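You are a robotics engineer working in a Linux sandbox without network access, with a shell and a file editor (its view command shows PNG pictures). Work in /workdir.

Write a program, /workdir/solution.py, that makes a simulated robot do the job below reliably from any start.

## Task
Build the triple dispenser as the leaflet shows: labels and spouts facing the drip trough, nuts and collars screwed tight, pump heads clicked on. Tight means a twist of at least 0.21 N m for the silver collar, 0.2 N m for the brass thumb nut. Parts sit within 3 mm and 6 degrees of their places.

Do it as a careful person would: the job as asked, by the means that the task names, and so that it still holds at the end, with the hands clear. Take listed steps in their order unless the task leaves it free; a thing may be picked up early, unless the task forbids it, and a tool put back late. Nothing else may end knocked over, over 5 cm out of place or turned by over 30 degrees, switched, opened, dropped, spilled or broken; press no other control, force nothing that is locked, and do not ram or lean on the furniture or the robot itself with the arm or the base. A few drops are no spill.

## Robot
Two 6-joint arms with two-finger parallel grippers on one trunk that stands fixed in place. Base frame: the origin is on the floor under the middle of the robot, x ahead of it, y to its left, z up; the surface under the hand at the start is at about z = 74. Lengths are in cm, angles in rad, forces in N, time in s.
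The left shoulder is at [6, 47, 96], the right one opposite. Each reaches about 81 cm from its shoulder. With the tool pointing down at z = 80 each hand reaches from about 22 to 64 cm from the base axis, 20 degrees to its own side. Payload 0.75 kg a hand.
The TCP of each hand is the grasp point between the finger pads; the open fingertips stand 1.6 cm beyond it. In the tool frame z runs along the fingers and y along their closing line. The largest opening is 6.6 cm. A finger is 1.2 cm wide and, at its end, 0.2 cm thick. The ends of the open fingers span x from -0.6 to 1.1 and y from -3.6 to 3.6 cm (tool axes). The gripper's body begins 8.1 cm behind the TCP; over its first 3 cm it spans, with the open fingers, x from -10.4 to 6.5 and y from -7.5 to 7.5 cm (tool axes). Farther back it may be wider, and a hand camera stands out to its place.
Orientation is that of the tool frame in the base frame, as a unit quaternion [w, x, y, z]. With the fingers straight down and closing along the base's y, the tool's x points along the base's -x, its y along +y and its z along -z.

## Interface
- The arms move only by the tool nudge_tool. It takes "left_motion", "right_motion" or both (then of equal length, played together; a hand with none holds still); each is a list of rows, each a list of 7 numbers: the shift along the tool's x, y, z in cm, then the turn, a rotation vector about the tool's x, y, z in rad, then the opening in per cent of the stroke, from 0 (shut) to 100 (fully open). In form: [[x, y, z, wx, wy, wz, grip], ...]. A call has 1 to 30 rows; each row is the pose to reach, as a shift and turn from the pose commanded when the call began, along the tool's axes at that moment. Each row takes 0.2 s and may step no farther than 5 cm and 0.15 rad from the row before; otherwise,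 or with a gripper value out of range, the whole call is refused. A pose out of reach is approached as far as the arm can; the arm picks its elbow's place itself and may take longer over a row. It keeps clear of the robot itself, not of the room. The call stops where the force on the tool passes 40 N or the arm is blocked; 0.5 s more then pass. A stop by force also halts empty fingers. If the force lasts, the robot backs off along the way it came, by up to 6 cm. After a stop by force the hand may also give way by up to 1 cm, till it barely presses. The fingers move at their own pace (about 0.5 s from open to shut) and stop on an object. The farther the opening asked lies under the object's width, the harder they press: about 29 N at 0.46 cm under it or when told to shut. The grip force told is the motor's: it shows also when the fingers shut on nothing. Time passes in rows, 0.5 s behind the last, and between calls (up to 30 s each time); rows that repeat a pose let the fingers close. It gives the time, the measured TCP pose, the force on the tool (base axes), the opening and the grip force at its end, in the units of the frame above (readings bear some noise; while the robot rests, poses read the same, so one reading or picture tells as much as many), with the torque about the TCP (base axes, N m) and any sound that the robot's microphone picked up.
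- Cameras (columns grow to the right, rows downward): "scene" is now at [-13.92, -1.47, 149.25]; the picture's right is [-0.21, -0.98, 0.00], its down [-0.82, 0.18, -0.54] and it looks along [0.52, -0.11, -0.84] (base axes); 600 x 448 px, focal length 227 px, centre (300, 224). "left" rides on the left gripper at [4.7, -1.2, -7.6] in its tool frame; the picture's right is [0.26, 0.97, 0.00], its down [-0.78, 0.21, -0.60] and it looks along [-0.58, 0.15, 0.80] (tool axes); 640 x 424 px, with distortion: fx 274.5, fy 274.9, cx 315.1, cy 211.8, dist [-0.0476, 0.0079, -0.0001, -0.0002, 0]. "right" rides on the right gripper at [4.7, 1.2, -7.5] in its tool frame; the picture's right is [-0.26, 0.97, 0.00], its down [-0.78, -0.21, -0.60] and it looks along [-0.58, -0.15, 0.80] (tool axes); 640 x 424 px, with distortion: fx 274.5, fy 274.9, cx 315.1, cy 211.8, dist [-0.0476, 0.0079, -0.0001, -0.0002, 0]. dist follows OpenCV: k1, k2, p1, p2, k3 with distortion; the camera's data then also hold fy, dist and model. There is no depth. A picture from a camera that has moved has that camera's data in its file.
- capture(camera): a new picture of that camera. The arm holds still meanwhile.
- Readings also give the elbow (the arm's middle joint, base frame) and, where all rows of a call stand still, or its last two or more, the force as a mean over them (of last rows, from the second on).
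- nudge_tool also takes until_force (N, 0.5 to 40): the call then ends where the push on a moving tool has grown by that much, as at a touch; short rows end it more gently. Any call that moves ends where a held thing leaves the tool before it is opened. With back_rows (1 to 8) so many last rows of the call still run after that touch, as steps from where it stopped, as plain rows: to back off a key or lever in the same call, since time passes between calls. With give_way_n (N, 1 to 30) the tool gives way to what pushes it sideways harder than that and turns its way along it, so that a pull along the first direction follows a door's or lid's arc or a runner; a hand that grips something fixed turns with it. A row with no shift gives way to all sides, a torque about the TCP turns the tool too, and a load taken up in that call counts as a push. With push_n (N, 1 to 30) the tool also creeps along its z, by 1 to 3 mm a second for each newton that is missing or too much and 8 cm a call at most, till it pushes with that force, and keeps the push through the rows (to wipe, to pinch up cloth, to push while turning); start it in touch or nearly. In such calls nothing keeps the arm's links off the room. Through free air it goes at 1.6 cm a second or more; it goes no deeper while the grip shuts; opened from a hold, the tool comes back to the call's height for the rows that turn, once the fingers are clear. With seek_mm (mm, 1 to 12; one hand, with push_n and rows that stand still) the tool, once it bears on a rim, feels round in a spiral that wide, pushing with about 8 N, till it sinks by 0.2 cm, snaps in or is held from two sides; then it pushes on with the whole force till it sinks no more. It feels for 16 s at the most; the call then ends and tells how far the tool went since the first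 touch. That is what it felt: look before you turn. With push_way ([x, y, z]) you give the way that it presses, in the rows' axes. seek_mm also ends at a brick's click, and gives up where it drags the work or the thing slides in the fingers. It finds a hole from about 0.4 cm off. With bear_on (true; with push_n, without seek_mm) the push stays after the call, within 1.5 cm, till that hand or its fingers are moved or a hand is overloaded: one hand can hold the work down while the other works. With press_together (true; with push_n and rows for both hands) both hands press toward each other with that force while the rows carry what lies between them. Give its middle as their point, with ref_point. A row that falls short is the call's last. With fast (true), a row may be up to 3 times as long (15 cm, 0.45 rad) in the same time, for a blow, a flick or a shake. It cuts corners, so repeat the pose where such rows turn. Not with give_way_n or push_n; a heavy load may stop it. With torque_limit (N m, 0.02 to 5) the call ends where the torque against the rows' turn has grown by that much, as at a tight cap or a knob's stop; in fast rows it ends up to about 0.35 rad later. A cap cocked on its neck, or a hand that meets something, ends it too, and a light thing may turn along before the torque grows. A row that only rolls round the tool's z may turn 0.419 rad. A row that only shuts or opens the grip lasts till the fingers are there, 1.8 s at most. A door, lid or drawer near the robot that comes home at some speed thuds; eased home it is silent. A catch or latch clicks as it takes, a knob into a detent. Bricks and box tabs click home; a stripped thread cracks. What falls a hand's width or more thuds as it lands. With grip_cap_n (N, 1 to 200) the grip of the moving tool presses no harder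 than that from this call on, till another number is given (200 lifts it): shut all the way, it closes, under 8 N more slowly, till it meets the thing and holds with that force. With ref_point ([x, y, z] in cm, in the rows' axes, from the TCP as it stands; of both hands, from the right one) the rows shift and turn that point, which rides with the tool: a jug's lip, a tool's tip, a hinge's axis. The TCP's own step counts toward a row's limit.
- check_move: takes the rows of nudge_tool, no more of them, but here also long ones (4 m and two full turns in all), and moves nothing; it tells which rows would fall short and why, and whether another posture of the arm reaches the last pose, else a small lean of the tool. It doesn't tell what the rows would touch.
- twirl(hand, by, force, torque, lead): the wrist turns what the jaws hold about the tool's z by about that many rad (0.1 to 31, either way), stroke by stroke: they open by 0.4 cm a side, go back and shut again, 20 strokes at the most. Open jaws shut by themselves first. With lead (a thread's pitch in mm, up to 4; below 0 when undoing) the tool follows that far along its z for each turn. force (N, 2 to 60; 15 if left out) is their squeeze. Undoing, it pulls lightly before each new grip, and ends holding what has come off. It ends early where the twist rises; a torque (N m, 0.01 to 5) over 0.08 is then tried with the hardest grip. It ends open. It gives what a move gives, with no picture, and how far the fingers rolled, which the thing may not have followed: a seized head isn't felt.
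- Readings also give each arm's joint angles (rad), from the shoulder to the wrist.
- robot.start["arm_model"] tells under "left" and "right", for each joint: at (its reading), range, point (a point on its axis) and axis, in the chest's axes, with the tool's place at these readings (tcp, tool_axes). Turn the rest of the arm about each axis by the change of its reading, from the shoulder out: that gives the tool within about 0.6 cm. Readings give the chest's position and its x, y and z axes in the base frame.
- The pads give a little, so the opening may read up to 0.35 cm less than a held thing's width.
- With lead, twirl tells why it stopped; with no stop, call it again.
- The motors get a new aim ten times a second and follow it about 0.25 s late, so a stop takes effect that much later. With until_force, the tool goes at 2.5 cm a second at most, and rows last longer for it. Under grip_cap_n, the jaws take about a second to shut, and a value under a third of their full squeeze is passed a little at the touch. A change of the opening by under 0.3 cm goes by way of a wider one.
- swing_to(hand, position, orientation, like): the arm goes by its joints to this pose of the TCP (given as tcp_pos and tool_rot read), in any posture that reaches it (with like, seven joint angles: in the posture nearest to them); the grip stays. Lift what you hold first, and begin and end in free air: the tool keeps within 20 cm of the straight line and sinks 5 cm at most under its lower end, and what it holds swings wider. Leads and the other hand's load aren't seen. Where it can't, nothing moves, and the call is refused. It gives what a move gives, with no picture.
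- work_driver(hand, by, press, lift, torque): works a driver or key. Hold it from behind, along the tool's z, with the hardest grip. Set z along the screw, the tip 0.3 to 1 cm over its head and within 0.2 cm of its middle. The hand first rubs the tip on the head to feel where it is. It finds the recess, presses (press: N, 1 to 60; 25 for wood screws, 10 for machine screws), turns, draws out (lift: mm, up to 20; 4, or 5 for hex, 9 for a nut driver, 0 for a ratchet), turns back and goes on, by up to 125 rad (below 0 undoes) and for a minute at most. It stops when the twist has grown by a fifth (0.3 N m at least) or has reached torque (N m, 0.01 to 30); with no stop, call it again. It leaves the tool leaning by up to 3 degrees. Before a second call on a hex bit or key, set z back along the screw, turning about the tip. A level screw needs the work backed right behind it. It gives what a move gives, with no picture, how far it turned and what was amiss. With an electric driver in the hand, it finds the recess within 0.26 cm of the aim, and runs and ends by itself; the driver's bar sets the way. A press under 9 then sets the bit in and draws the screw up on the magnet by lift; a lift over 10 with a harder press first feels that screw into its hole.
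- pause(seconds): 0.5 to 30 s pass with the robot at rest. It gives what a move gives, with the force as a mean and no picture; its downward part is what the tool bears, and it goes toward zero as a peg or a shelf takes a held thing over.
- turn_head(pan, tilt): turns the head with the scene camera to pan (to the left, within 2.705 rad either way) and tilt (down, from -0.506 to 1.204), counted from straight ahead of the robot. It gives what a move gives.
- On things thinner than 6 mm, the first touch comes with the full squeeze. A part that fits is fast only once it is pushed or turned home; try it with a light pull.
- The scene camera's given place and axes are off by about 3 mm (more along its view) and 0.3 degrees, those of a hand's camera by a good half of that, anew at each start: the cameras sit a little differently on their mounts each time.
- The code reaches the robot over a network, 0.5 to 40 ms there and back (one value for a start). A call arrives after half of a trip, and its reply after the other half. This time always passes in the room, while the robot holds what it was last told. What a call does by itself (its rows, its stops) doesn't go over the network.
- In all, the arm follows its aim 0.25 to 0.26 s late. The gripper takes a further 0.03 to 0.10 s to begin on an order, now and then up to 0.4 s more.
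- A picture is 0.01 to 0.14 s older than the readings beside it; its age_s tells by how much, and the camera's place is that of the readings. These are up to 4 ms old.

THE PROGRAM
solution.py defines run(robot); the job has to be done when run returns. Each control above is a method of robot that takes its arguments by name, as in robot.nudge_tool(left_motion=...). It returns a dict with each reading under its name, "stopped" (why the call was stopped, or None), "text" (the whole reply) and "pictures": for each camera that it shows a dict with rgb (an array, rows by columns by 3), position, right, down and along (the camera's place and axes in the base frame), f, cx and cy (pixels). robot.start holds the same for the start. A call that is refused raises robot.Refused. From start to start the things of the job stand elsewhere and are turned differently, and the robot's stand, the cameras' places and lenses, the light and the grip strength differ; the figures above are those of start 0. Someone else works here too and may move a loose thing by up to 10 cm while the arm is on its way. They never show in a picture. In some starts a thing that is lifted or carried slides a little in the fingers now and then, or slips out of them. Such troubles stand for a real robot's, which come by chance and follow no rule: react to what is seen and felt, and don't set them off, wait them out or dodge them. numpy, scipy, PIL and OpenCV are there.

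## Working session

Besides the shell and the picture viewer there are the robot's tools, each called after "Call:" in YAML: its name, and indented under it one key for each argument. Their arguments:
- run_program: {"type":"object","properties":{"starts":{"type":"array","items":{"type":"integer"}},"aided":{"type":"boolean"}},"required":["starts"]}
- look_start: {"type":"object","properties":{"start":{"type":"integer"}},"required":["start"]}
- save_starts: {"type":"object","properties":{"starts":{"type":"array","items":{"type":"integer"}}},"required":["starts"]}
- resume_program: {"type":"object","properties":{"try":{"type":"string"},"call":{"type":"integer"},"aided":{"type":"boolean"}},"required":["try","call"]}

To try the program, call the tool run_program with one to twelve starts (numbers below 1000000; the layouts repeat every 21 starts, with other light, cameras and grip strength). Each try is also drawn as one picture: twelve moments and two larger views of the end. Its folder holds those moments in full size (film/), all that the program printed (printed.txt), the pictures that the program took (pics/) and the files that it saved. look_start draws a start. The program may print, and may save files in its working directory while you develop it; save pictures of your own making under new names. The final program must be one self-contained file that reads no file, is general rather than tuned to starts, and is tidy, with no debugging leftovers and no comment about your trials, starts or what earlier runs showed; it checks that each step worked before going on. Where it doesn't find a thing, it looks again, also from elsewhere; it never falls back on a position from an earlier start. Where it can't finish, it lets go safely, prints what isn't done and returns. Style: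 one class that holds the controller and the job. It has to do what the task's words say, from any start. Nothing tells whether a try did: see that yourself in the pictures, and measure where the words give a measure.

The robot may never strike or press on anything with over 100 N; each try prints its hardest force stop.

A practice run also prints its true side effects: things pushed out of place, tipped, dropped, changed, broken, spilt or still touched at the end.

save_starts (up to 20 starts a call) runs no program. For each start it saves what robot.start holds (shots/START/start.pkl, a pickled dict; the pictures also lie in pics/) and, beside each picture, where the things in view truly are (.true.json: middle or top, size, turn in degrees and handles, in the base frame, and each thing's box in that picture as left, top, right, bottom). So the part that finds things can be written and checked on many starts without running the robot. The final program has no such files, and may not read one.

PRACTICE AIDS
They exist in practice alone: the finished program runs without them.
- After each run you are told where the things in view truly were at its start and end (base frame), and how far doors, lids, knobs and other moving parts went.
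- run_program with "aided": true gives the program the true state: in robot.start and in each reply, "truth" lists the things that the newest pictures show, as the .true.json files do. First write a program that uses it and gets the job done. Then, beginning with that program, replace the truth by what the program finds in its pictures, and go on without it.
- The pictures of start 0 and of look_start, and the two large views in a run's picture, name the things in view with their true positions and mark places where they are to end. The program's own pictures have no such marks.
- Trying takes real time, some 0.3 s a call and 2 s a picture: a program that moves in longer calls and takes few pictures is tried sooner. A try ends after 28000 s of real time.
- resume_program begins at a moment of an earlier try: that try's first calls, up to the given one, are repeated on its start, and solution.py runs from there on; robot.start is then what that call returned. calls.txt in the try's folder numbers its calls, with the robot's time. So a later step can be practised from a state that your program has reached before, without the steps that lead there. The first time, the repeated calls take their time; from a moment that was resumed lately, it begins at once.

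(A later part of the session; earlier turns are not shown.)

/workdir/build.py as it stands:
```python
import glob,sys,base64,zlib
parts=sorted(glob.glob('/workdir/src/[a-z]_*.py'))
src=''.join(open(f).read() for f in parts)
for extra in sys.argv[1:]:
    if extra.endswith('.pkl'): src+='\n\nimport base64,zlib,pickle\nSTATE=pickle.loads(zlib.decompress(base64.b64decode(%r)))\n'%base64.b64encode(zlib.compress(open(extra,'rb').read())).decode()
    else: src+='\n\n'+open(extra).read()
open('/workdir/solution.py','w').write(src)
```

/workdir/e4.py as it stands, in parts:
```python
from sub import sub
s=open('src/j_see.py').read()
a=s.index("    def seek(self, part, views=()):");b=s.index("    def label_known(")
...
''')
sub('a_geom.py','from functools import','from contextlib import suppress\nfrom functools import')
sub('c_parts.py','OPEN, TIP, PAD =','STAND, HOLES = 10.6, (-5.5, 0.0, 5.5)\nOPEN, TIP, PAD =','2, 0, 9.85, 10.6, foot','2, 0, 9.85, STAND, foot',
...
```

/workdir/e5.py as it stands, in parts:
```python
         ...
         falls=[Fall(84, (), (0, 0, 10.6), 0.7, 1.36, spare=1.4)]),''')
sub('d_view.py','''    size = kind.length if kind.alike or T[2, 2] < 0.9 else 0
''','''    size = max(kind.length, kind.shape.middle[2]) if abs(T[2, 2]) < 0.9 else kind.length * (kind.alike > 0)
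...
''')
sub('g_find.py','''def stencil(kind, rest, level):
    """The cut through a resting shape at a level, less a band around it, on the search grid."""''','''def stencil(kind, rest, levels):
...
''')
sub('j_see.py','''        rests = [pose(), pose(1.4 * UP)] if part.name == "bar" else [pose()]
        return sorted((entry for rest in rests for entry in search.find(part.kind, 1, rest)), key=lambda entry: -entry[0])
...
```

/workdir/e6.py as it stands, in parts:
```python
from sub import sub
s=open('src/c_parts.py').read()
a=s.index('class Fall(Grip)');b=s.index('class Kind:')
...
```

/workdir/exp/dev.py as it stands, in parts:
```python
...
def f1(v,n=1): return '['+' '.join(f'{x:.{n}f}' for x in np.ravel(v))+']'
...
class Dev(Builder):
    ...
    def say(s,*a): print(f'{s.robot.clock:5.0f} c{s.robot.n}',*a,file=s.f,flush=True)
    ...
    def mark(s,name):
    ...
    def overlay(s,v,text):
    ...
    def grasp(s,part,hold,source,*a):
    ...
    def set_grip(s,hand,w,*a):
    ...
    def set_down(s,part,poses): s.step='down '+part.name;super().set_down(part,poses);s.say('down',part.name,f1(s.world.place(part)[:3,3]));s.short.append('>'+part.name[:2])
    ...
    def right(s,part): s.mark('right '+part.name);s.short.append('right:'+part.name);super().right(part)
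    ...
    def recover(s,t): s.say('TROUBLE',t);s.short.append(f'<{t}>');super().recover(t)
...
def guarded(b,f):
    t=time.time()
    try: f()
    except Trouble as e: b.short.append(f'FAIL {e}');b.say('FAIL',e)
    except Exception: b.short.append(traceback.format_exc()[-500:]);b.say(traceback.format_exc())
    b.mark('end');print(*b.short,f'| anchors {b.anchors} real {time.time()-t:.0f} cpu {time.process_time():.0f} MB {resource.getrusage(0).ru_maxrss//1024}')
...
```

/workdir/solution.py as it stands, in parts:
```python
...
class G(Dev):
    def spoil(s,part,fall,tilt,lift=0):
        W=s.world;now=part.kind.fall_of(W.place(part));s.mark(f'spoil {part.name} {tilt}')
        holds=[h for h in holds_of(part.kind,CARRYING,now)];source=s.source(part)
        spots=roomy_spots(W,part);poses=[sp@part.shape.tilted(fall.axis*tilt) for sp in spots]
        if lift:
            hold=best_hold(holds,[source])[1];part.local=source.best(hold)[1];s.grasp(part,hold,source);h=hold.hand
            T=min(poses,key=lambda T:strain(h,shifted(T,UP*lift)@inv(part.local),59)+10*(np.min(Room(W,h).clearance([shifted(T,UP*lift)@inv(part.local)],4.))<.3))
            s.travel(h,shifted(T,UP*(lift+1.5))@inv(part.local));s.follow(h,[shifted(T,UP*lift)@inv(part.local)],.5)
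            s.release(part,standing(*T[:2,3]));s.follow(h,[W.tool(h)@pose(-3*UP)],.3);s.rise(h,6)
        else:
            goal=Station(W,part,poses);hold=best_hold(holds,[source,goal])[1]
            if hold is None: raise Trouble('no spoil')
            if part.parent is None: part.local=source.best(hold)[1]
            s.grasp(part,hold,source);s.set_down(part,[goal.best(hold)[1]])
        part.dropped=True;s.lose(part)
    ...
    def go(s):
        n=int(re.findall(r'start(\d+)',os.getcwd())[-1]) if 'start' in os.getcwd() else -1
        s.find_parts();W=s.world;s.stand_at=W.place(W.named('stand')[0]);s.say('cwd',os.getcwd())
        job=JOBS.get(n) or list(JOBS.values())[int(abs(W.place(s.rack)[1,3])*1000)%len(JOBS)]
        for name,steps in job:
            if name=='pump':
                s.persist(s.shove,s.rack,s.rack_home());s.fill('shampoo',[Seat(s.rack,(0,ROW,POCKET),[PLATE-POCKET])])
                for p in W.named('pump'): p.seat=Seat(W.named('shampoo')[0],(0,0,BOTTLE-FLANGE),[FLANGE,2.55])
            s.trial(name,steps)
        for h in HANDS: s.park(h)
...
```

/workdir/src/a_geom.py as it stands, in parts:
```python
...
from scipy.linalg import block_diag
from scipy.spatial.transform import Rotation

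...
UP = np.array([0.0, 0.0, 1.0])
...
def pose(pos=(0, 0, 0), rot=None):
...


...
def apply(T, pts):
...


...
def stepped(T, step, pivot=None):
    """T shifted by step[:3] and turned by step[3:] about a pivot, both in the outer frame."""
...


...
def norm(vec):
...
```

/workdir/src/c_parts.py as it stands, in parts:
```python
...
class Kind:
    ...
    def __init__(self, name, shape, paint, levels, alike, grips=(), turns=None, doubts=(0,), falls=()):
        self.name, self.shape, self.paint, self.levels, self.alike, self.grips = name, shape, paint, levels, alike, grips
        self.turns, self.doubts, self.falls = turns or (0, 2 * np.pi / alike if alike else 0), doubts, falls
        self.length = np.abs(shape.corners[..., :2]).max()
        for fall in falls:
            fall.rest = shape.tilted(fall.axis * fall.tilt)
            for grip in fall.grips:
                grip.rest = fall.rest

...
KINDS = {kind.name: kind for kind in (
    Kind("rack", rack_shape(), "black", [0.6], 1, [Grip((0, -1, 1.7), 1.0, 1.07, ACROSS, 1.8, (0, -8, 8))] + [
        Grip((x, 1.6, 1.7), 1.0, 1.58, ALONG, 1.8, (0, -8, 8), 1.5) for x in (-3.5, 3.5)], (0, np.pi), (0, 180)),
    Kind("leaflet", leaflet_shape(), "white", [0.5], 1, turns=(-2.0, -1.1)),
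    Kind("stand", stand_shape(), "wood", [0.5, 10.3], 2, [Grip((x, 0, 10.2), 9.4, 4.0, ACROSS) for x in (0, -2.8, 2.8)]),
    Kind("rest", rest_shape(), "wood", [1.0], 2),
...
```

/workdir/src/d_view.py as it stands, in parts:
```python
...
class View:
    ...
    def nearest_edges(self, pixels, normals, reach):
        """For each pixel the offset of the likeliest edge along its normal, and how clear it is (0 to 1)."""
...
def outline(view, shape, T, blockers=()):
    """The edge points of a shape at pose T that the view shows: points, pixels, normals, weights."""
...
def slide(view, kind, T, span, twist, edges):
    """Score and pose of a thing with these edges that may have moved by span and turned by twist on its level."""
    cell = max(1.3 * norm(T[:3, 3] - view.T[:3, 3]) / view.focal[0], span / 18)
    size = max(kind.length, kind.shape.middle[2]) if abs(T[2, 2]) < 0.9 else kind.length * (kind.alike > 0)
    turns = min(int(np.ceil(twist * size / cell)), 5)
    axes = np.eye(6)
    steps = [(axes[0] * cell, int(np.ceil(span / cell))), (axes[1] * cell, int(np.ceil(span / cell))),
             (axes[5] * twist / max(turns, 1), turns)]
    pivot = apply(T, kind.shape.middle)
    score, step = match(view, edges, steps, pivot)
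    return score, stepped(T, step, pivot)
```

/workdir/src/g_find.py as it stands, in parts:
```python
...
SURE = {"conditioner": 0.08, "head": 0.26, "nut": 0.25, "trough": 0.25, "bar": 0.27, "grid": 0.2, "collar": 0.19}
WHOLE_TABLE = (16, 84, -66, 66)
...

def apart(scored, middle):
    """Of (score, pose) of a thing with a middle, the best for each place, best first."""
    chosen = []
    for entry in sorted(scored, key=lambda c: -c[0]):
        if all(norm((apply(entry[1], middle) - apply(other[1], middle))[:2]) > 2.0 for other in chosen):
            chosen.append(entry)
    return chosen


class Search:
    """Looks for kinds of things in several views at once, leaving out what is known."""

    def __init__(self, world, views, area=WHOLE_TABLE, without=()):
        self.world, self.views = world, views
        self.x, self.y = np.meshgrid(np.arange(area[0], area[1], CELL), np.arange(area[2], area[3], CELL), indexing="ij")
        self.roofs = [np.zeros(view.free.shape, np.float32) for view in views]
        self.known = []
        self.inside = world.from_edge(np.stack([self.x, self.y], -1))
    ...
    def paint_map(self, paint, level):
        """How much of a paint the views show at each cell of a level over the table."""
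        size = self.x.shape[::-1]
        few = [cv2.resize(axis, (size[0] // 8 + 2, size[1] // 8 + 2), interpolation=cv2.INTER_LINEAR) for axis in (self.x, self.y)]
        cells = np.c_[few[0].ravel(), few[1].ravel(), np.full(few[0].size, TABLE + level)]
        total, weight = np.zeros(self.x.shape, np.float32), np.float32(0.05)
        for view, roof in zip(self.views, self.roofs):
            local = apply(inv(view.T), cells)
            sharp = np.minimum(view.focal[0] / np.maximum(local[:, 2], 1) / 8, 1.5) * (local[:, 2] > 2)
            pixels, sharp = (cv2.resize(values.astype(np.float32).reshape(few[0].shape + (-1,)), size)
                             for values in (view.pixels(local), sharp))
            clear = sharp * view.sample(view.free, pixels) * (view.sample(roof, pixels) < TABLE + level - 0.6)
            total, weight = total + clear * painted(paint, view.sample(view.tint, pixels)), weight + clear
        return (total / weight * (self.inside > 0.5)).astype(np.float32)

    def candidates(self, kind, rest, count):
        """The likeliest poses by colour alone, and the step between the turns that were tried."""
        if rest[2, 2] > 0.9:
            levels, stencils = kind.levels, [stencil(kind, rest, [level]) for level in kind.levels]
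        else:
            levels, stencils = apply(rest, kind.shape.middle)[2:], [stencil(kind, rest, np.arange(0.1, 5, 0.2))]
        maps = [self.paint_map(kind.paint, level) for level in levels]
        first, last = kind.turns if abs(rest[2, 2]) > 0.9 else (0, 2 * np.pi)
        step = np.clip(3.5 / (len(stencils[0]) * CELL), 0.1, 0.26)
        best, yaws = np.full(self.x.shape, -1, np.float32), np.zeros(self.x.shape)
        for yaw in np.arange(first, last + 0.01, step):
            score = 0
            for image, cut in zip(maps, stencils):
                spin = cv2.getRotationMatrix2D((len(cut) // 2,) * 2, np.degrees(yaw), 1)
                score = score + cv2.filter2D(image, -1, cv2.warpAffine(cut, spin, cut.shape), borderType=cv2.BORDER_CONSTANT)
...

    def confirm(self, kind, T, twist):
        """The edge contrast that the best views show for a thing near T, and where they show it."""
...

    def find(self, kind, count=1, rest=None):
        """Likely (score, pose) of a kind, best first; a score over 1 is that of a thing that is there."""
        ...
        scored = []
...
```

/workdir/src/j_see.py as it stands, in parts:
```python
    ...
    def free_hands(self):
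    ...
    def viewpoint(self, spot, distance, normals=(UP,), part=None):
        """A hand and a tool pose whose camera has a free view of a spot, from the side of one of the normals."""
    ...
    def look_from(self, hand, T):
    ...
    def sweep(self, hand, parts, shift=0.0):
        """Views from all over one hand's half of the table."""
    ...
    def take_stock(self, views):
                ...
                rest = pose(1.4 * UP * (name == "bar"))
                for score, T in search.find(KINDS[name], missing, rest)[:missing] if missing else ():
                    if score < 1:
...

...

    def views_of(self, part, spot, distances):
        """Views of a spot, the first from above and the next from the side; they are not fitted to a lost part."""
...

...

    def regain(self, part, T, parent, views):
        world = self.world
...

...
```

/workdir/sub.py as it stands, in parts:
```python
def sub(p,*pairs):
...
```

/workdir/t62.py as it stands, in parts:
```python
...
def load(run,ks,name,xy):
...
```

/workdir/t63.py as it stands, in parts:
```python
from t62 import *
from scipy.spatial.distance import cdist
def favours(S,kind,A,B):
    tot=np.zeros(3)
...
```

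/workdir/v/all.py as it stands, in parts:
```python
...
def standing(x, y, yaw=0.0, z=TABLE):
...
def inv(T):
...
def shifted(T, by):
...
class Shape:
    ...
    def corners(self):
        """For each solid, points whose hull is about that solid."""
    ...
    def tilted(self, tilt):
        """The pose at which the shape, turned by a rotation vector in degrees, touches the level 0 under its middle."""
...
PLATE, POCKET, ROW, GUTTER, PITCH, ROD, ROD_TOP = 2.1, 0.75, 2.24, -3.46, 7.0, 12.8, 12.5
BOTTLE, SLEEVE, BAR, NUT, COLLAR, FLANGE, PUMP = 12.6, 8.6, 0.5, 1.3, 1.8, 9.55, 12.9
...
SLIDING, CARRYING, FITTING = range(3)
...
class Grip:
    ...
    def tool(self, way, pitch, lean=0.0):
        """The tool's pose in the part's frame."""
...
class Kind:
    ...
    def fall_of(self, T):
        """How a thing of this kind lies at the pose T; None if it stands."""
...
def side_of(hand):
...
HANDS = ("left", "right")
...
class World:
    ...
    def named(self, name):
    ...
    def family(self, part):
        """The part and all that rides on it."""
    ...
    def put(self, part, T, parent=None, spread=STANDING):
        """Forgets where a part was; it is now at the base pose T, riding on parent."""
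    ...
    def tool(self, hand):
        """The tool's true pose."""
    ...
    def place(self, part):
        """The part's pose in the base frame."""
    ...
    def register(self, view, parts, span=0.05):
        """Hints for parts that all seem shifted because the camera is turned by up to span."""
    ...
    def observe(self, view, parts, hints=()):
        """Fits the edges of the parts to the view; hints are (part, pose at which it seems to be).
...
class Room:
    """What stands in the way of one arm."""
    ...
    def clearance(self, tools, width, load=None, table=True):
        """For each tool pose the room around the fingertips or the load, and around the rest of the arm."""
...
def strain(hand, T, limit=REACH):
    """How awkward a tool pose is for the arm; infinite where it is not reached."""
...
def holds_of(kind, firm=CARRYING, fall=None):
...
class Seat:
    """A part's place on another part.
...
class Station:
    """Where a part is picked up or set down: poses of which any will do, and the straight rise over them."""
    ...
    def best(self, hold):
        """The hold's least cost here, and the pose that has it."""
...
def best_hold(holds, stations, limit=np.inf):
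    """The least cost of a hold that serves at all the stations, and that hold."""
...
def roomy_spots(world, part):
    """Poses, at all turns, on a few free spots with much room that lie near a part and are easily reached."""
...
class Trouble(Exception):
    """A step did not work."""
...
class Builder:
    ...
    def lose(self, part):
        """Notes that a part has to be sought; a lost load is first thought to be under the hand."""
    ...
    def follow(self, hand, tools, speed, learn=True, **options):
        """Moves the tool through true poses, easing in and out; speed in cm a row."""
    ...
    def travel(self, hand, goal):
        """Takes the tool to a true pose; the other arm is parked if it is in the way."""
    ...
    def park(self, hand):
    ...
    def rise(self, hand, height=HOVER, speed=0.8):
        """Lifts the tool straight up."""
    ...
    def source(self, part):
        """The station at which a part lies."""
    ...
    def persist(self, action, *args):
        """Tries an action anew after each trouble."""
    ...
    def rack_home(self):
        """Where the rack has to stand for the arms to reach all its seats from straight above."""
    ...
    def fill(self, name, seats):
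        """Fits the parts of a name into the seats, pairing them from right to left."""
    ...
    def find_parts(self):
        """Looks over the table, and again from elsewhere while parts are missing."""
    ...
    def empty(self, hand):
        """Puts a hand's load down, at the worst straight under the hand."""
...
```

View /workdir/v/a.png

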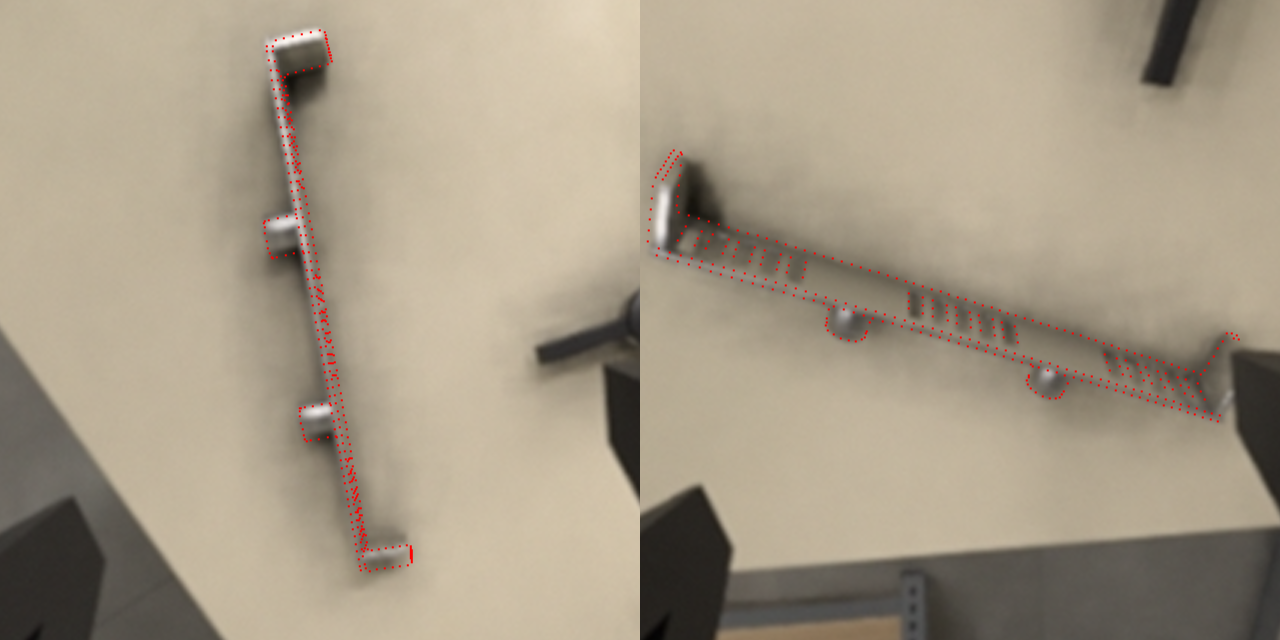

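```bash
cd /workdir; python3 - <<'E'
from sub import sub
s=open('src/g_find.py').read()
a=s.index('def apart(');b=s.index('class Search:');s=s[:a]+s[b:]
a=s.index('    def find(self');s=s[:a]+'''    def likelier(self, kind, one, another):
        """Whether the edges that only one pose would show are clearer than those that only another would."""
        total = 0.0
        for view in self.views:
            poses = [slide(view, kind, T, 0.5, 0.05, outline(view, kind.shape, T, self.known))[1] for T in (one, another)]
            edges = [outline(view, kind.shape, T, self.known) for T in poses]
            for sign, (_, pixels, normals, _), rival in zip((1, -1), edges, edges[::-1]):
                only = cdist(pixels, rival[1]).min(1, initial=99) > 0.2 * view.focal[0] / norm(one[:3, 3] - view.T[:3, 3])
                total += sign * (view.nearest_edges(pixels[only], normals[only], 1.5)[1] - 0.6).sum() if only.any() else 0
        return total > 0

    def find(self, kind, count=1, rests=(np.eye(4),)):
        """Likely (score, pose) of a kind in any of the rests, best first; a score over 1 is that of a thing that is there."""
        scored, chosen, middle = [], [], kind.shape.middle
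        for rest in rests:
            candidates, step = self.candidates(kind, rest, count + 3)
            for colour, T in candidates:
                if colour >= 0.35 * candidates[min(count, len(candidates)) - 1][0]:
                    doubts = kind.doubts if abs(rest[2, 2]) > 0.9 else (0, 180)
                    ways = [stepped(T, np.r_[0, 0, 0, 0, 0, np.radians(yaw)], apply(T, middle)) for yaw in doubts]
                    edge, T = max((self.confirm(kind, way, step) for way in ways), key=lambda c: c[0])
                    scored.append((np.sqrt(colour) * edge ** 2 / SURE.get(kind.name, 0.17), T))
        for score, T in sorted(scored, key=lambda c: -c[0]):
            rival = next((entry for entry in chosen if norm((apply(T, middle) - apply(entry[1], middle))[:2]) < 2), None)
            if rival is None:
                chosen.append([score, T])
            elif score > 0.6 * rival[0] and T[2, :3] @ rival[1][2, :3] < 0.95 and self.likelier(kind, T, rival[1]):
                rival[1] = T
        return chosen
'''
open('src/g_find.py','w').write(s)
sub('g_find.py','''        maps = [self.paint_map(kind.paint, level) for level in levels]
''','''        maps = [self.paint_map(kind.paint, level) * (self.inside > (0.5 if rest[2, 2] > 0.9 else 2.5)) for level in levels]
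''','return (total / weight * (self.inside > 0.5)).astype(np.float32)','return (total / weight).astype(np.float32)')
sub('a_geom.py','from scipy.spatial.transform','from scipy.spatial.distance import cdist\nfrom scipy.spatial.transform')
sub('j_see.py','search.find(KINDS[name], missing, rest)[','search.find(KINDS[name], missing, [rest])[')
s=open('src/j_see.py').read()
a=s.index('    def views_of(');b=s.index('    def regain(')
s=s[:a]+'''    def views_of(self, part, T, distances):
        """Views of a lost part at T, from above and then from the side, or into an end if it lies."""
        world, views, spot = self.world, [], apply(T, part.shape.middle)
        others = [thing for thing in world.parts if thing not in world.family(part)]
        ways = [T[:3, 2], -T[:3, 2]] if abs(T[2, 2]) < 0.9 else [np.array([0, -np.sign(spot[1]), 0])]
        for distance, normals in zip(distances, ([UP], [0.85 * UP + 0.53 * way for way in ways])):
            where = self.viewpoint(spot, distance, normals, part)
            if where is not None:
                views.append(self.look_from(*where))
                world.observe(views[-1], others, world.register(views[-1], others, 0.025))
        return views

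    def sightings(self, part, views, spot=None, reach=0.0):
        """Likely (score, pose) of a lost part around a spot or anywhere, best first."""
        area = WHOLE_TABLE if spot is None else (spot[0] - reach, spot[0] + reach, spot[1] - reach, spot[1] + reach)
        rests = [pose()] + [pose(1.4 * UP)] * (part.name == "bar") + [fall.rest for fall in part.kind.falls if part.dropped]
        return Search(self.world, views, area, self.world.family(part)).find(part.kind, 1, rests)

    def seek(self, part):
        """Finds a lost part again: where it should be, then nearby, then all over the table."""
        world, spot = self.world, self.world.place(part)[:3, 3]
        others, size = [thing for thing in world.parts if thing not in world.family(part)], part.kind.size
        views = self.views_of(part, world.place(part), (34, 28))
        score, T = Search(world, views, without=world.family(part)).confirm(part.kind, world.place(part), 0.12)
        if score > 0.55 and (part.parent is not None or not part.dropped):
            return self.regain(part, T, part.parent, views)
        for hand in [None] + sorted(self.free_hands(), key=lambda hand: -side_of(hand) * spot[1]):
            if hand is not None:
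                views += self.sweep(hand, others)
            for score, T in self.sightings(part, views, None if hand else spot, 13 + size)[:2]:
                closer = self.views_of(part, T, [14 + 1.5 * size] * 2) if score > 0.25 and (score < 1 or part.dropped) else []
                if closer:
                    score, T = (self.sightings(part, closer, apply(T, part.shape.middle), 5 + size) + [(0, T)])[0]
                if score > (1 if not closer else 0.7 if T[2, 2] > 0.9 else 0.5):
                    return self.regain(part, T, None, views + closer)
        part.dropped = bool(part.kind.falls)
        raise Trouble(f"the {part.name} is not to be found")

'''+s[b:]
open('src/j_see.py','w').write(s)
sub('c_parts.py','''        self.length = np.abs(shape.corners[..., :2]).max()
''','''        self.length = np.abs(shape.corners[..., :2]).max()
        self.size = max(self.length, shape.middle[2])
''')
sub('d_view.py','size = max(kind.length, kind.shape.middle[2]) if','size = kind.size if')
E
cat > t65.py <<'E'
from t62 import *
for run,ks,name,xy,true in C:
    if sys.argv[1:] and name not in sys.argv[1:]: continue
    b,part,views=load(run,ks,name,np.array(xy));part.dropped=True;t=time.process_time()
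    F=b.sightings(part,views,xy,5+part.kind.size)
    print(name,true,ks[0],'|',*[f'{c:.2f} d{norm(apply(T,part.shape.middle)[:2]-xy):.1f} t{np.degrees(np.arccos(np.clip(T[2,2],-1,1))):.0f} |' for c,T in F[:2]],f'{time.process_time()-t:.1f}s',flush=True)
E
OMP_NUM_THREADS=1 python3 t65.py; cat t57.py | head -30
```

```text
nut 90 19 | 1.45 d0.0 t90 | 0.2s
nut 180 26 | 1.79 d0.1 t180 | 0.3s
nut 90 35 | 1.42 d0.1 t90 | 0.2s
nut 90 42 | 1.32 d0.0 t90 | 0.3s
nut 0 49 | 2.08 d0.1 t0 | 0.2s
nut 0 122 | 1.95 d0.2 t0 | 0.3s
nut 180 126 | 1.94 d0.2 t180 | 0.3s
collar 90 56 | 2.24 d0.1 t90 | 0.3s
collar 0 63 | 1.99 d0.0 t0 | 0.3s
head 90 19 | 1.74 d0.1 t90 | 0.46 d3.1 t90 | 1.4s
head 180 26 | 1.69 d0.1 t180 | 0.52 d3.4 t90 | 1.0s
head 90 33 | 1.74 d0.0 t90 | 0.51 d3.8 t180 | 0.7s
head 0 40 | 2.03 d0.0 t0 | 0.39 d3.4 t0 | 1.0s
body wash 90 47 | 2.16 d0.1 t90 | 0.6s
body wash 0 54 | 1.25 d0.1 t0 | 0.36 d2.8 t90 | 0.7s
grid 0 46 | 1.87 d0.2 t0 | 0.44 d4.9 t90 | 1.7s
grid 0 48 | 1.91 d0.2 t0 | 0.29 d5.1 t90 | 1.5s
grid 90 53 | 1.39 d0.5 t90 | 1.22 d7.1 t90 | 2.0s
grid 90 20 | 0.75 d0.1 t90 | 0.42 d10.9 t0 | 1.8s
grid 90 25 | 0.74 d0.1 t90 | 0.62 d12.2 t0 | 2.1s
# survey regression from saved shots
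from rp import *
for run in sys.argv[1:]:
    ks=[]
    for k in range(1,14): ks.append(shot(run,k))
    b=ks[-1][0];W=b.world;views=[]
    for b2,h,pic,D in ks: views.append(b2.world.view(pic,h))
    W.table=table_outline(views[0]);W.observe(views[-1],W.parts,W.register(views[-1],W.parts))
    miss=b.take_stock(views);tr=[t for k in ks for t in k[3]['truth'] or []];o=[]
    for p in W.parts:
        e=error(W,p,tr)
        if p.name in BOTTLES and e is not None:
            y=wrap(np.radians(e[3])+p.faces.argmax()*np.pi/2);o.append(f'{np.degrees(y):.0f}/{np.sort(p.faces)[-1]-np.sort(p.faces)[-2]:.0f}')
        if e is not None and norm(e[:2])>.7 or e is None and p.name not in FURNITURE+('nut',): o.append(p.name+'?')
    print(run,miss,*o,flush=True)
```

```bash
cd /workdir; cat > exp/g1.py <<'E'
class G(Dev):
    def spoil(s,part,vec,lift=0):
        W=s.world;now=part.kind.fall_of(W.place(part));s.mark(f'spoil {part.name} {vec} {lift}')
        holds=[h for h in holds_of(part.kind,CARRYING,now)];source=s.source(part)
        spots=roomy_spots(W,part);poses=[sp@part.shape.tilted(vec) for sp in spots]
        if lift:
            hold=best_hold(holds,[source])[1]
            if part.parent is None: part.local=source.best(hold)[1]
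            s.grasp(part,hold,source);h=hold.hand
            def cost(T):
                X=shifted(T,UP*lift)@inv(part.local);c=strain(h,X,59)+strain(h,shifted(X,4*UP),59)
                return c if c==np.inf else c+10*max(.5-np.min(Room(W,h).clearance([X],4.)),0)+.1*abs(abs(T[1,3])-25)
            T=min(poses,key=cost);s.say('cost',cost(T),f1(T[:3,3]))
            s.travel(h,shifted(T,UP*(lift+1.5))@inv(part.local));s.follow(h,[shifted(T,UP*lift)@inv(part.local)],.5)
            part.dropped=True;s.lose(part);s.set_grip(h,6.6 if lift>8 else part.grip.loose);s.follow(h,[W.tool(h)@pose(-3*UP)],.3);s.rise(h,3)
        else:
            goal=Station(W,part,poses);hold=best_hold(holds,[source,goal])[1]
            if hold is None: raise Trouble('no spoil')
            if part.parent is None: part.local=source.best(hold)[1]
            s.grasp(part,hold,source);s.set_down(part,[goal.best(hold)[1]]);part.dropped=True;s.lose(part)
    def onward(s,part,tilt):
        fall=part.kind.fall_of(s.world.place(part))
        if fall is None or fall.tilt!=90: return
        old,fall.onward=fall.onward,(tilt,)
        try:
            for _ in range(2):
                s.right(part);s.seek(part)
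                if part.kind.fall_of(s.world.place(part)) is not fall: break
        finally: fall.onward=old
    def regain(s,part,T,parent,views):
        super().regain(part,T,parent,views);s.overlay(views[-1],'regain '+part.name);f=part.kind.fall_of(T);s.short.append(f'={f.tilt if f else 0}')
    def trial(s,name,steps):
        W=s.world
        def ease_of(p): return best_hold([h for h in holds_of(p.kind) if h.pitch>=35 or steps[0][1]],[s.source(p)])[0]
        part=min(W.named(name),key=ease_of);s.short.append('\n'+name.upper())
        try:
            if ease_of(part)==np.inf and name!='pump': s.persist(s.put_by,part)
            for vec,lift in steps:
                try:
                    if lift is None: s.onward(part,vec)
                    else: s.spoil(part,vec,lift);s.seek(part)
                except Trouble as e:
                    s.say('SPOIL',e);s.recover(e)
                    while s.lost: s.seek(s.lost[0])
            s.persist(lambda:None)
            if name=='pump': s.persist(s.fit,part,part.seat)
            s.short.append('OK')
        except Exception as e:
            s.say(traceback.format_exc());s.short.append(f'FAIL {e}');s.lost=[]
            if part.parent is None: W.put(part,standing(*W.place(part)[:2,3]))
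            for h in HANDS: s.empty(h)
    def go(s):
        n=int(re.findall(r'start(\d+)',os.getcwd())[-1]) if 'start' in os.getcwd() else -1
        s.find_parts();W=s.world;s.stand_at=W.place(W.named('stand')[0]);s.say('cwd',os.getcwd())
        for name,steps in JOBS[n]:
            if name=='pump':
                s.persist(s.shove,s.rack,s.rack_home());s.fill('shampoo',[Seat(s.rack,(0,ROW,POCKET),[PLATE-POCKET])])
                for p in W.named('pump'): p.seat=Seat(W.named('shampoo')[0],(0,0,BOTTLE-FLANGE),[FLANGE,2.55])
            s.trial(name,steps)
        for h in HANDS: s.park(h)
X=lambda a:(a,0,0)
JOBS={14:[('pump',[(X(84),0)])],
      1:[('collar',[(X(90),0),(180,None)]),('nut',[(X(30),12)])],
      3:[('trough',[(X(78),3.6),(147,None)]),('trough',[((30,10,0),12)])],
      6:[('grid',[(X(90),0),(X(180),7)]),('grid',[((35,10,0),12)])],
      4:[('head',[((20,20,0),12)]),('sleeve',[((15,10,0),9)]),('collar',[(X(40),12)]),('nut',[(X(10),14)])],
      5:[('shampoo',[((15,10,0),9)]),('grid',[((20,-25,0),14)]),('head',[((-30,10,0),14)])]}
def run(robot):
    b=G(robot);guarded(b,b.go)
E
python3 build.py exp/dev.py exp/g1.py; grep -h cwd runs/020*/log.txt
```

```text
   39 c32 cwd /workdir/runs/020_start0
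   40 c32 cwd /workdir/runs/020_start1
   38 c32 cwd /workdir/runs/020_start3
   40 c32 cwd /workdir/runs/020_start6
```

Call:
run_program:
  starts: [14,1,3,6,4,5]
  aided: true

```text
start 14: the program ran to its end; ended at 357 s after 216 calls; force stops 0; side effects: none; picture: runs/021_start14/film.png
truly, at the start (base frame, cm): dispenser rack middle [47.4, -5.5, 80.2], turned -92.0 degrees; shampoo bottle middle [36.2, 34.0, 80.3], turned -114.0 degrees; white pump middle [69.9, -22.6, 81.5], turned 81.0 degrees; conditioner bottle middle [59.7, 20.1, 80.3], turned 25.0 degrees; white pump middle [69.0, -28.0, 81.5], turned 81.0 degrees; body wash bottle middle [45.9, 16.6, 80.3], turned 162.0 degrees; white pump middle [68.2, -33.5, 81.5], turned 81.0 degrees; spacer sleeve middle [48.4, 25.2, 78.3], turned 83.0 degrees; spacer sleeve middle [47.1, 39.4, 78.3], turned 81.0 degrees; lock bar middle [59.4, -2.2, 75.6], turned -87.0 degrees; drip trough middle [31.2, 4.8, 75.3], turned -77.0 degrees; drip grid middle [26.3, -31.9, 75.7], turned -92.0 degrees; silver collar middle [30.8, -12.4, 74.9], turned 53.0 degrees; black pump head middle [37.1, -36.6, 75.0], turned 151.0 degrees; silver collar middle [56.7, -26.7, 74.9], turned 3.0 degrees; black pump head middle [34.4, -23.7, 75.0], turned 25.0 degrees
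truly, at the end (base frame, cm): dispenser rack middle [33.7, -7.5, 80.2], turned -92.0 degrees; shampoo bottle middle [36.0, -7.7, 81.1], turned -92.0 degrees; white pump middle [69.9, -22.6, 81.5], turned 81.0 degrees; conditioner bottle middle [62.4, 14.8, 80.3], turned 55.0 degrees; white pump middle [69.0, -28.0, 81.5], turned 81.0 degrees; body wash bottle middle [45.9, 16.6, 80.3], turned 162.0 degrees; white pump middle [36.0, -7.6, 84.1], turned 27.0 degrees; spacer sleeve middle [48.4, 25.2, 78.3], turned 83.0 degrees; spacer sleeve middle [47.1, 39.4, 78.3], turned 81.0 degrees; lock bar middle [59.4, -2.2, 75.6], turned -87.0 degrees; drip trough middle [56.7, 26.8, 75.3], turned -89.0 degrees; drip grid middle [45.0, -42.9, 75.7], turned -91.0 degrees; silver collar middle [35.0, -27.8, 74.9], turned 64.0 degrees; black pump head middle [37.1, -36.6, 75.0], turned 151.0 degrees; silver collar middle [56.7, -26.7, 74.9], turned 3.0 degrees; black pump head middle [56.0, -43.4, 75.0], turned -60.0 degrees
>gr >tr >he >co D s 
PUMP >pu seek:pump =84 right:pump p OK | anchors 2 real 440 cpu 53 MB 278

start 1: the program ran to its end; ended at 382 s after 208 calls; force stops 0; side effects: none; picture: runs/021_start1/film.png
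truly, at the start (base frame, cm): dispenser rack middle [51.9, 4.1, 80.2], turned -92.0 degrees; shampoo bottle middle [43.8, 28.3, 80.3], turned 1.0 degrees; white pump middle [52.6, -19.7, 81.5], turned 83.0 degrees; conditioner bottle middle [60.0, 37.2, 80.3], turned -7.0 degrees; white pump middle [51.9, -25.2, 81.5], turned 83.0 degrees; body wash bottle middle [34.5, 21.8, 80.3], turned 171.0 degrees; white pump middle [51.3, -30.6, 81.5], turned 83.0 degrees; spacer sleeve middle [34.2, 33.3, 78.3], turned 125.0 degrees; spacer sleeve middle [50.1, 31.1, 78.3], turned 117.0 degrees; lock bar middle [66.3, 6.6, 75.6], turned -88.0 degrees; drip trough middle [30.5, 6.1, 75.3], turned 92.0 degrees; drip grid middle [35.5, -24.1, 75.7], turned -84.0 degrees; silver collar middle [39.9, -1.4, 74.9], turned -155.0 degrees; black pump head middle [42.8, -17.0, 75.0], turned -90.0 degrees; silver collar middle [37.0, -8.9, 74.9], turned 128.0 degrees; black pump head middle [41.8, -28.4, 75.0], turned 20.0 degrees
truly, at the end (base frame, cm): dispenser rack middle [51.9, 4.1, 80.2], turned -92.0 degrees; shampoo bottle middle [43.8, 28.3, 80.3], turned 1.0 degrees; white pump middle [52.6, -19.7, 81.5], turned 83.0 degrees; conditioner bottle middle [60.0, 37.2, 80.3], turned -7.0 degrees; white pump middle [51.9, -25.2, 81.5], turned 83.0 degrees; body wash bottle middle [34.5, 21.8, 80.3], turned 171.0 degrees; white pump middle [51.3, -30.6, 81.5], turned 83.0 degrees; spacer sleeve middle [34.2, 33.3, 78.3], turned 125.0 degrees; spacer sleeve middle [50.1, 31.1, 78.3], turned 117.0 degrees; lock bar middle [66.3, 6.6, 75.6], turned -88.0 degrees; drip trough middle [30.5, 6.1, 75.3], turned 92.0 degrees; drip grid middle [35.5, -24.1, 75.7], turned -84.0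 degrees; silver collar middle [39.9, -1.4, 74.9], turned -155.0 degrees; black pump head middle [42.8, -17.0, 75.0], turned -90.0 degrees; silver collar middle [37.0, -8.9, 74.9], turned 128.0 degrees; black pump head middle [41.8, -28.4, 75.0], turned 20.0 degrees

COLLAR >co seek:collar =90 right:collar >co seek:collar =90 right:collar >co seek:collar =180 right:collar >co seek:collar =90 right:collar >co seek:collar =90 right:collar >co seek:collar =0 OK 
NUT seek:nut =0 OK | anchors 3 real 430 cpu 52 MB 278

start 3: the program ran to its end; ended at 256 s after 125 calls; force stops 0; side effects: none; picture: runs/021_start3/film.png
truly, at the start (base frame, cm): dispenser rack middle [46.4, -12.6, 80.2], turned 83.0 degrees; shampoo bottle middle [32.6, 2.9, 80.3], turned -49.0 degrees; white pump middle [50.9, -39.1, 81.5], turned 98.0 degrees; conditioner bottle middle [29.8, 23.8, 80.3], turned -154.0 degrees; white pump middle [51.7, -44.6, 81.5], turned 98.0 degrees; body wash bottle middle [56.2, 9.2, 80.3], turned 123.0 degrees; white pump middle [52.5, -50.0, 81.5], turned 98.0 degrees; spacer sleeve middle [38.3, 11.1, 78.3], turned 61.0 degrees; spacer sleeve middle [41.8, 29.6, 78.3], turned 53.0 degrees; lock bar middle [61.2, -12.8, 75.6], turned -90.0 degrees; drip trough middle [31.2, -21.0, 75.3], turned -70.0 degrees; drip grid middle [27.7, -46.5, 75.7], turned -94.0 degrees; silver collar middle [61.5, -33.0, 74.9], turned -95.0 degrees; black pump head middle [37.6, -36.6, 75.0], turned 34.0 degrees; silver collar middle [34.4, -44.7, 74.9], turned -79.0 degrees; black pump head middle [35.7, -55.0, 75.0], turned 151.0 degrees
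truly, at the end (base frame, cm): dispenser rack middle [46.4, -12.6, 80.2], turned 83.0 degrees; shampoo bottle middle [32.6, 2.9, 80.3], turned -49.0 degrees; white pump middle [50.9, -39.1, 81.5], turned 98.0 degrees; conditioner bottle middle [29.8, 23.8, 80.3], turned -154.0 degrees; white pump middle [51.7, -44.6, 81.5], turned 98.0 degrees; body wash bottle middle [56.2, 9.2, 80.3], turned 123.0 degrees; white pump middle [52.5, -50.0, 81.5], turned 98.0 degrees; spacer sleeve middle [38.3, 11.1, 78.3], turned 61.0 degrees; spacer sleeve middle [41.8, 29.6, 78.3], turned 53.0 degrees; lock bar middle [61.2, -12.8, 75.6], turned -90.0 degrees; drip trough middle [50.2, 36.6, 75.3], turned 157.0 degrees; drip grid middle [27.7, -46.5, 75.7], turned -94.0 degrees; silver collar middle [61.5, -33.0, 74.9], turned -95.0 degrees; black pump head middle [37.6, -36.6, 75.0], turned 34.0 degrees; silver collar middle [34.4, -44.7, 74.9], turned -79.0 degrees; black pump head middle [35.7, -55.0, 75.0], turned 151.0 degrees

TROUGH seek:trough =90 right:trough >tr seek:trough =90 right:trough >tr seek:trough =0 OK 
TROUGH <the trough is not where it should be> seek:trough =0 OK | anchors 5 real 289 cpu 48 MB 298

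start 6: the program ran to its end; ended at 265 s after 123 calls; force stops 0; side effects: none; picture: runs/021_start6/film.png
truly, at the start (base frame, cm): dispenser rack middle [47.5, -1.0, 80.2], turned -87.0 degrees; shampoo bottle middle [60.6, 15.0, 80.3], turned -13.0 degrees; white pump middle [50.2, -28.3, 81.5], turned 83.0 degrees; conditioner bottle middle [26.3, 18.3, 80.3], turned 166.0 degrees; white pump middle [49.5, -33.8, 81.5], turned 83.0 degrees; body wash bottle middle [63.9, 23.9, 80.3], turned -65.0 degrees; white pump middle [48.9, -39.3, 81.5], turned 83.0 degrees; spacer sleeve middle [29.3, 35.0, 78.3], turned 69.0 degrees; spacer sleeve middle [35.2, 37.0, 78.3], turned 81.0 degrees; lock bar middle [61.1, -4.6, 75.6], turned -89.0 degrees; drip trough middle [34.9, 6.3, 75.3], turned -78.0 degrees; drip grid middle [38.0, -27.6, 75.7], turned 113.0 degrees; silver collar middle [70.3, -33.5, 74.9], turned -29.0 degrees; black pump head middle [65.1, -51.0, 75.0], turned -18.0 degrees; silver collar middle [57.8, -24.6, 74.9], turned 3.0 degrees; black pump head middle [51.7, -49.3, 75.0], turned -14.0 degrees
truly, at the end (base frame, cm): dispenser rack middle [47.5, -1.0, 80.2], turned -87.0 degrees; shampoo bottle middle [60.6, 15.0, 80.3], turned -13.0 degrees; white pump middle [50.2, -28.3, 81.5], turned 83.0 degrees; conditioner bottle middle [26.3, 18.3, 80.3], turned 166.0 degrees; white pump middle [49.5, -33.8, 81.5], turned 83.0 degrees; body wash bottle middle [63.9, 23.9, 80.3], turned -65.0 degrees; white pump middle [48.9, -39.3, 81.5], turned 83.0 degrees; spacer sleeve middle [29.3, 35.0, 78.3], turned 69.0 degrees; spacer sleeve middle [35.2, 37.0, 78.3], turned 81.0 degrees; lock bar middle [61.1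, -4.6, 75.6], turned -89.0 degrees; drip trough middle [34.9, 6.3, 75.3], turned -78.0 degrees; drip grid middle [44.8, -59.1, 75.4], turned 19.0 degrees; silver collar middle [70.3, -33.5, 74.9], turned -29.0 degrees; black pump head middle [65.1, -51.0, 75.0], turned -18.0 degrees; silver collar middle [57.8, -24.6, 74.9], turned 3.0 degrees; black pump head middle [51.7, -49.3, 75.0], turned -14.0 degrees

GRID >gr seek:grid =90 seek:grid =90 right:grid <the grid is not where it should be> seek:grid =0 OK 
GRID <the grid is not where it should be> seek:grid =0 OK | anchors 3 real 300 cpu 51 MB 278

start 4: the program ran to its end; ended at 435 s after 231 calls; force stops 0; side effects: none; picture: runs/021_start4/film.png
truly, at the start (base frame, cm): dispenser rack middle [45.1, 6.0, 80.2], turned -93.0 degrees; shampoo bottle middle [28.8, 28.6, 80.3], turned 4.0 degrees; white pump middle [56.2, -20.1, 81.5], turned 81.0 degrees; conditioner bottle middle [39.1, 52.8, 80.3], turned -166.0 degrees; white pump middle [55.4, -25.5, 81.5], turned 81.0 degrees; body wash bottle middle [47.8, 27.7, 80.3], turned 96.0 degrees; white pump middle [54.5, -30.9, 81.5], turned 81.0 degrees; spacer sleeve middle [46.0, 34.4, 78.3], turned 51.0 degrees; spacer sleeve middle [34.7, 33.5, 78.3], turned 109.0 degrees; lock bar middle [59.2, 9.2, 75.6], turned -100.0 degrees; drip trough middle [32.1, 0.4, 75.3], turned 87.0 degrees; drip grid middle [39.9, -42.6, 75.7], turned -8.0 degrees; silver collar middle [44.2, -20.5, 74.9], turned -77.0 degrees; black pump head middle [35.0, -16.0, 75.0], turned 106.0 degrees; silver collar middle [33.1, -25.4, 74.9], turned -169.0 degrees; black pump head middle [56.9, -9.6, 75.0], turned 90.0 degrees
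truly, at the end (base frame, cm): dispenser rack middle [45.1, 6.0, 80.2], turned -93.0 degrees; shampoo bottle middle [28.8, 28.6, 80.3], turned 4.0 degrees; white pump middle [56.2, -20.1, 81.5], turned 81.0 degrees; conditioner bottle middle [39.1, 52.8, 80.3], turned -166.0 degrees; white pump middle [55.4, -25.5, 81.5], turned 81.0 degrees; body wash bottle middle [47.8, 27.7, 80.3], turned 96.0 degrees; white pump middle [54.5, -30.9, 81.5], turned 81.0 degrees; spacer sleeve middle [60.0, 32.0, 78.3], turned -151.0 degrees; spacer sleeve middle [34.7, 33.5, 78.3], turned 109.0 degrees; lock bar middle [59.2, 9.2, 75.6], turned -100.0 degrees; drip trough middle [32.1, 0.4, 75.3], turned 87.0 degrees; drip grid middle [39.8, -42.8, 75.7], turned -7.0 degrees; silver collar middle [44.2, -20.5, 74.9], turned -77.0 degrees; black pump head middle [35.7, -36.8, 74.9], turned -44.0 degrees; silver collar middle [37.4, -50.5, 74.9], turned -21.0 degrees; black pump head middle [56.9, -9.6, 75.0], turned 90.0 degrees

HEAD seek:head =90 right:head <the head was not caught> right:head <the head is not where it should be> seek:head =0 OK 
SLEEVE seek:sleeve =90 right:sleeve >sl seek:sleeve =90 right:sleeve >sl seek:sleeve =0 OK 
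COLLAR seek:collar =180 right:collar >co seek:collar =90 right:collar >co seek:collar =0 OK 
NUT seek:nut =0 OK | anchors 3 real 483 cpu 70 MB 278

start 5: the program ran to its end; ended at 465 s after 253 calls; force stops 0; side effects: none; picture: runs/021_start5/film.png
truly, at the start (base frame, cm): dispenser rack middle [53.2, -0.7, 80.2], turned -93.0 degrees; shampoo bottle middle [33.3, 5.9, 80.3], turned 103.0 degrees; white pump middle [60.5, -39.8, 81.5], turned 61.0 degrees; conditioner bottle middle [36.9, 37.0, 80.3], turned 132.0 degrees; white pump middle [57.8, -44.6, 81.5], turned 61.0 degrees; body wash bottle middle [66.7, 23.2, 80.3], turned 107.0 degrees; white pump middle [55.2, -49.4, 81.5], turned 61.0 degrees; spacer sleeve middle [39.4, 17.0, 78.3], turned 83.0 degrees; spacer sleeve middle [46.7, 27.8, 78.3], turned 74.0 degrees; lock bar middle [68.3, -15.4, 75.6], turned -91.0 degrees; drip trough middle [39.0, -10.2, 75.3], turned 70.0 degrees; drip grid middle [32.4, -48.1, 75.7], turned 77.0 degrees; silver collar middle [43.7, -40.9, 74.9], turned 80.0 degrees; black pump head middle [39.1, -25.6, 75.0], turned -155.0 degrees; silver collar middle [56.8, -25.3, 74.9], turned -42.0 degrees; black pump head middle [32.1, -33.7, 75.0], turned 24.0 degrees
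truly, at the end (base frame, cm): dispenser rack middle [53.2, -0.7, 80.2], turned -93.0 degrees; shampoo bottle middle [59.9, 39.8, 80.3], turned -90.0 degrees; white pump middle [60.5, -39.8, 81.5], turned 61.0 degrees; conditioner bottle middle [36.9, 37.0, 80.3], turned 132.0 degrees; white pump middle [57.8, -44.6, 81.5], turned 61.0 degrees; body wash bottle middle [67.7, 22.5, 80.3], turned 104.0 degrees; white pump middle [55.2, -49.4, 81.5], turned 61.0 degrees; spacer sleeve middle [39.4, 17.0, 78.3], turned 83.0 degrees; spacer sleeve middle [46.7, 27.8, 78.3], turned 74.0 degrees; lock bar middle [68.3, -15.4, 75.6], turned -91.0 degrees; drip trough middle [39.0, -10.2, 75.3], turned 70.0 degrees; drip grid middle [40.0, -50.3, 75.7], turned 135.0 degrees; silver collar middle [43.7, -40.9, 74.9], turned 80.0 degrees; black pump head middle [39.1, -25.6, 75.0], turned -155.0 degrees; silver collar middle [56.8, -25.3, 74.9], turned -42.0 degrees; black pump head middle [32.1, -33.7, 75.0], turned 24.0 degrees

SHAMPOO seek:shampoo =90 right:shampoo >sh seek:shampoo =90 right:shampoo <the shampoo is not where it should be> seek:shampoo <the shampoo is not to be found> seek:shampoo =90 right:shampoo >sh seek:shampoo =0 OK 
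GRID seek:grid =90 right:grid >gr seek:grid =0 OK 
HEAD seek:head =90 right:head >he seek:head =0 OK | anchors 2 real 516 cpu 76 MB 322
```

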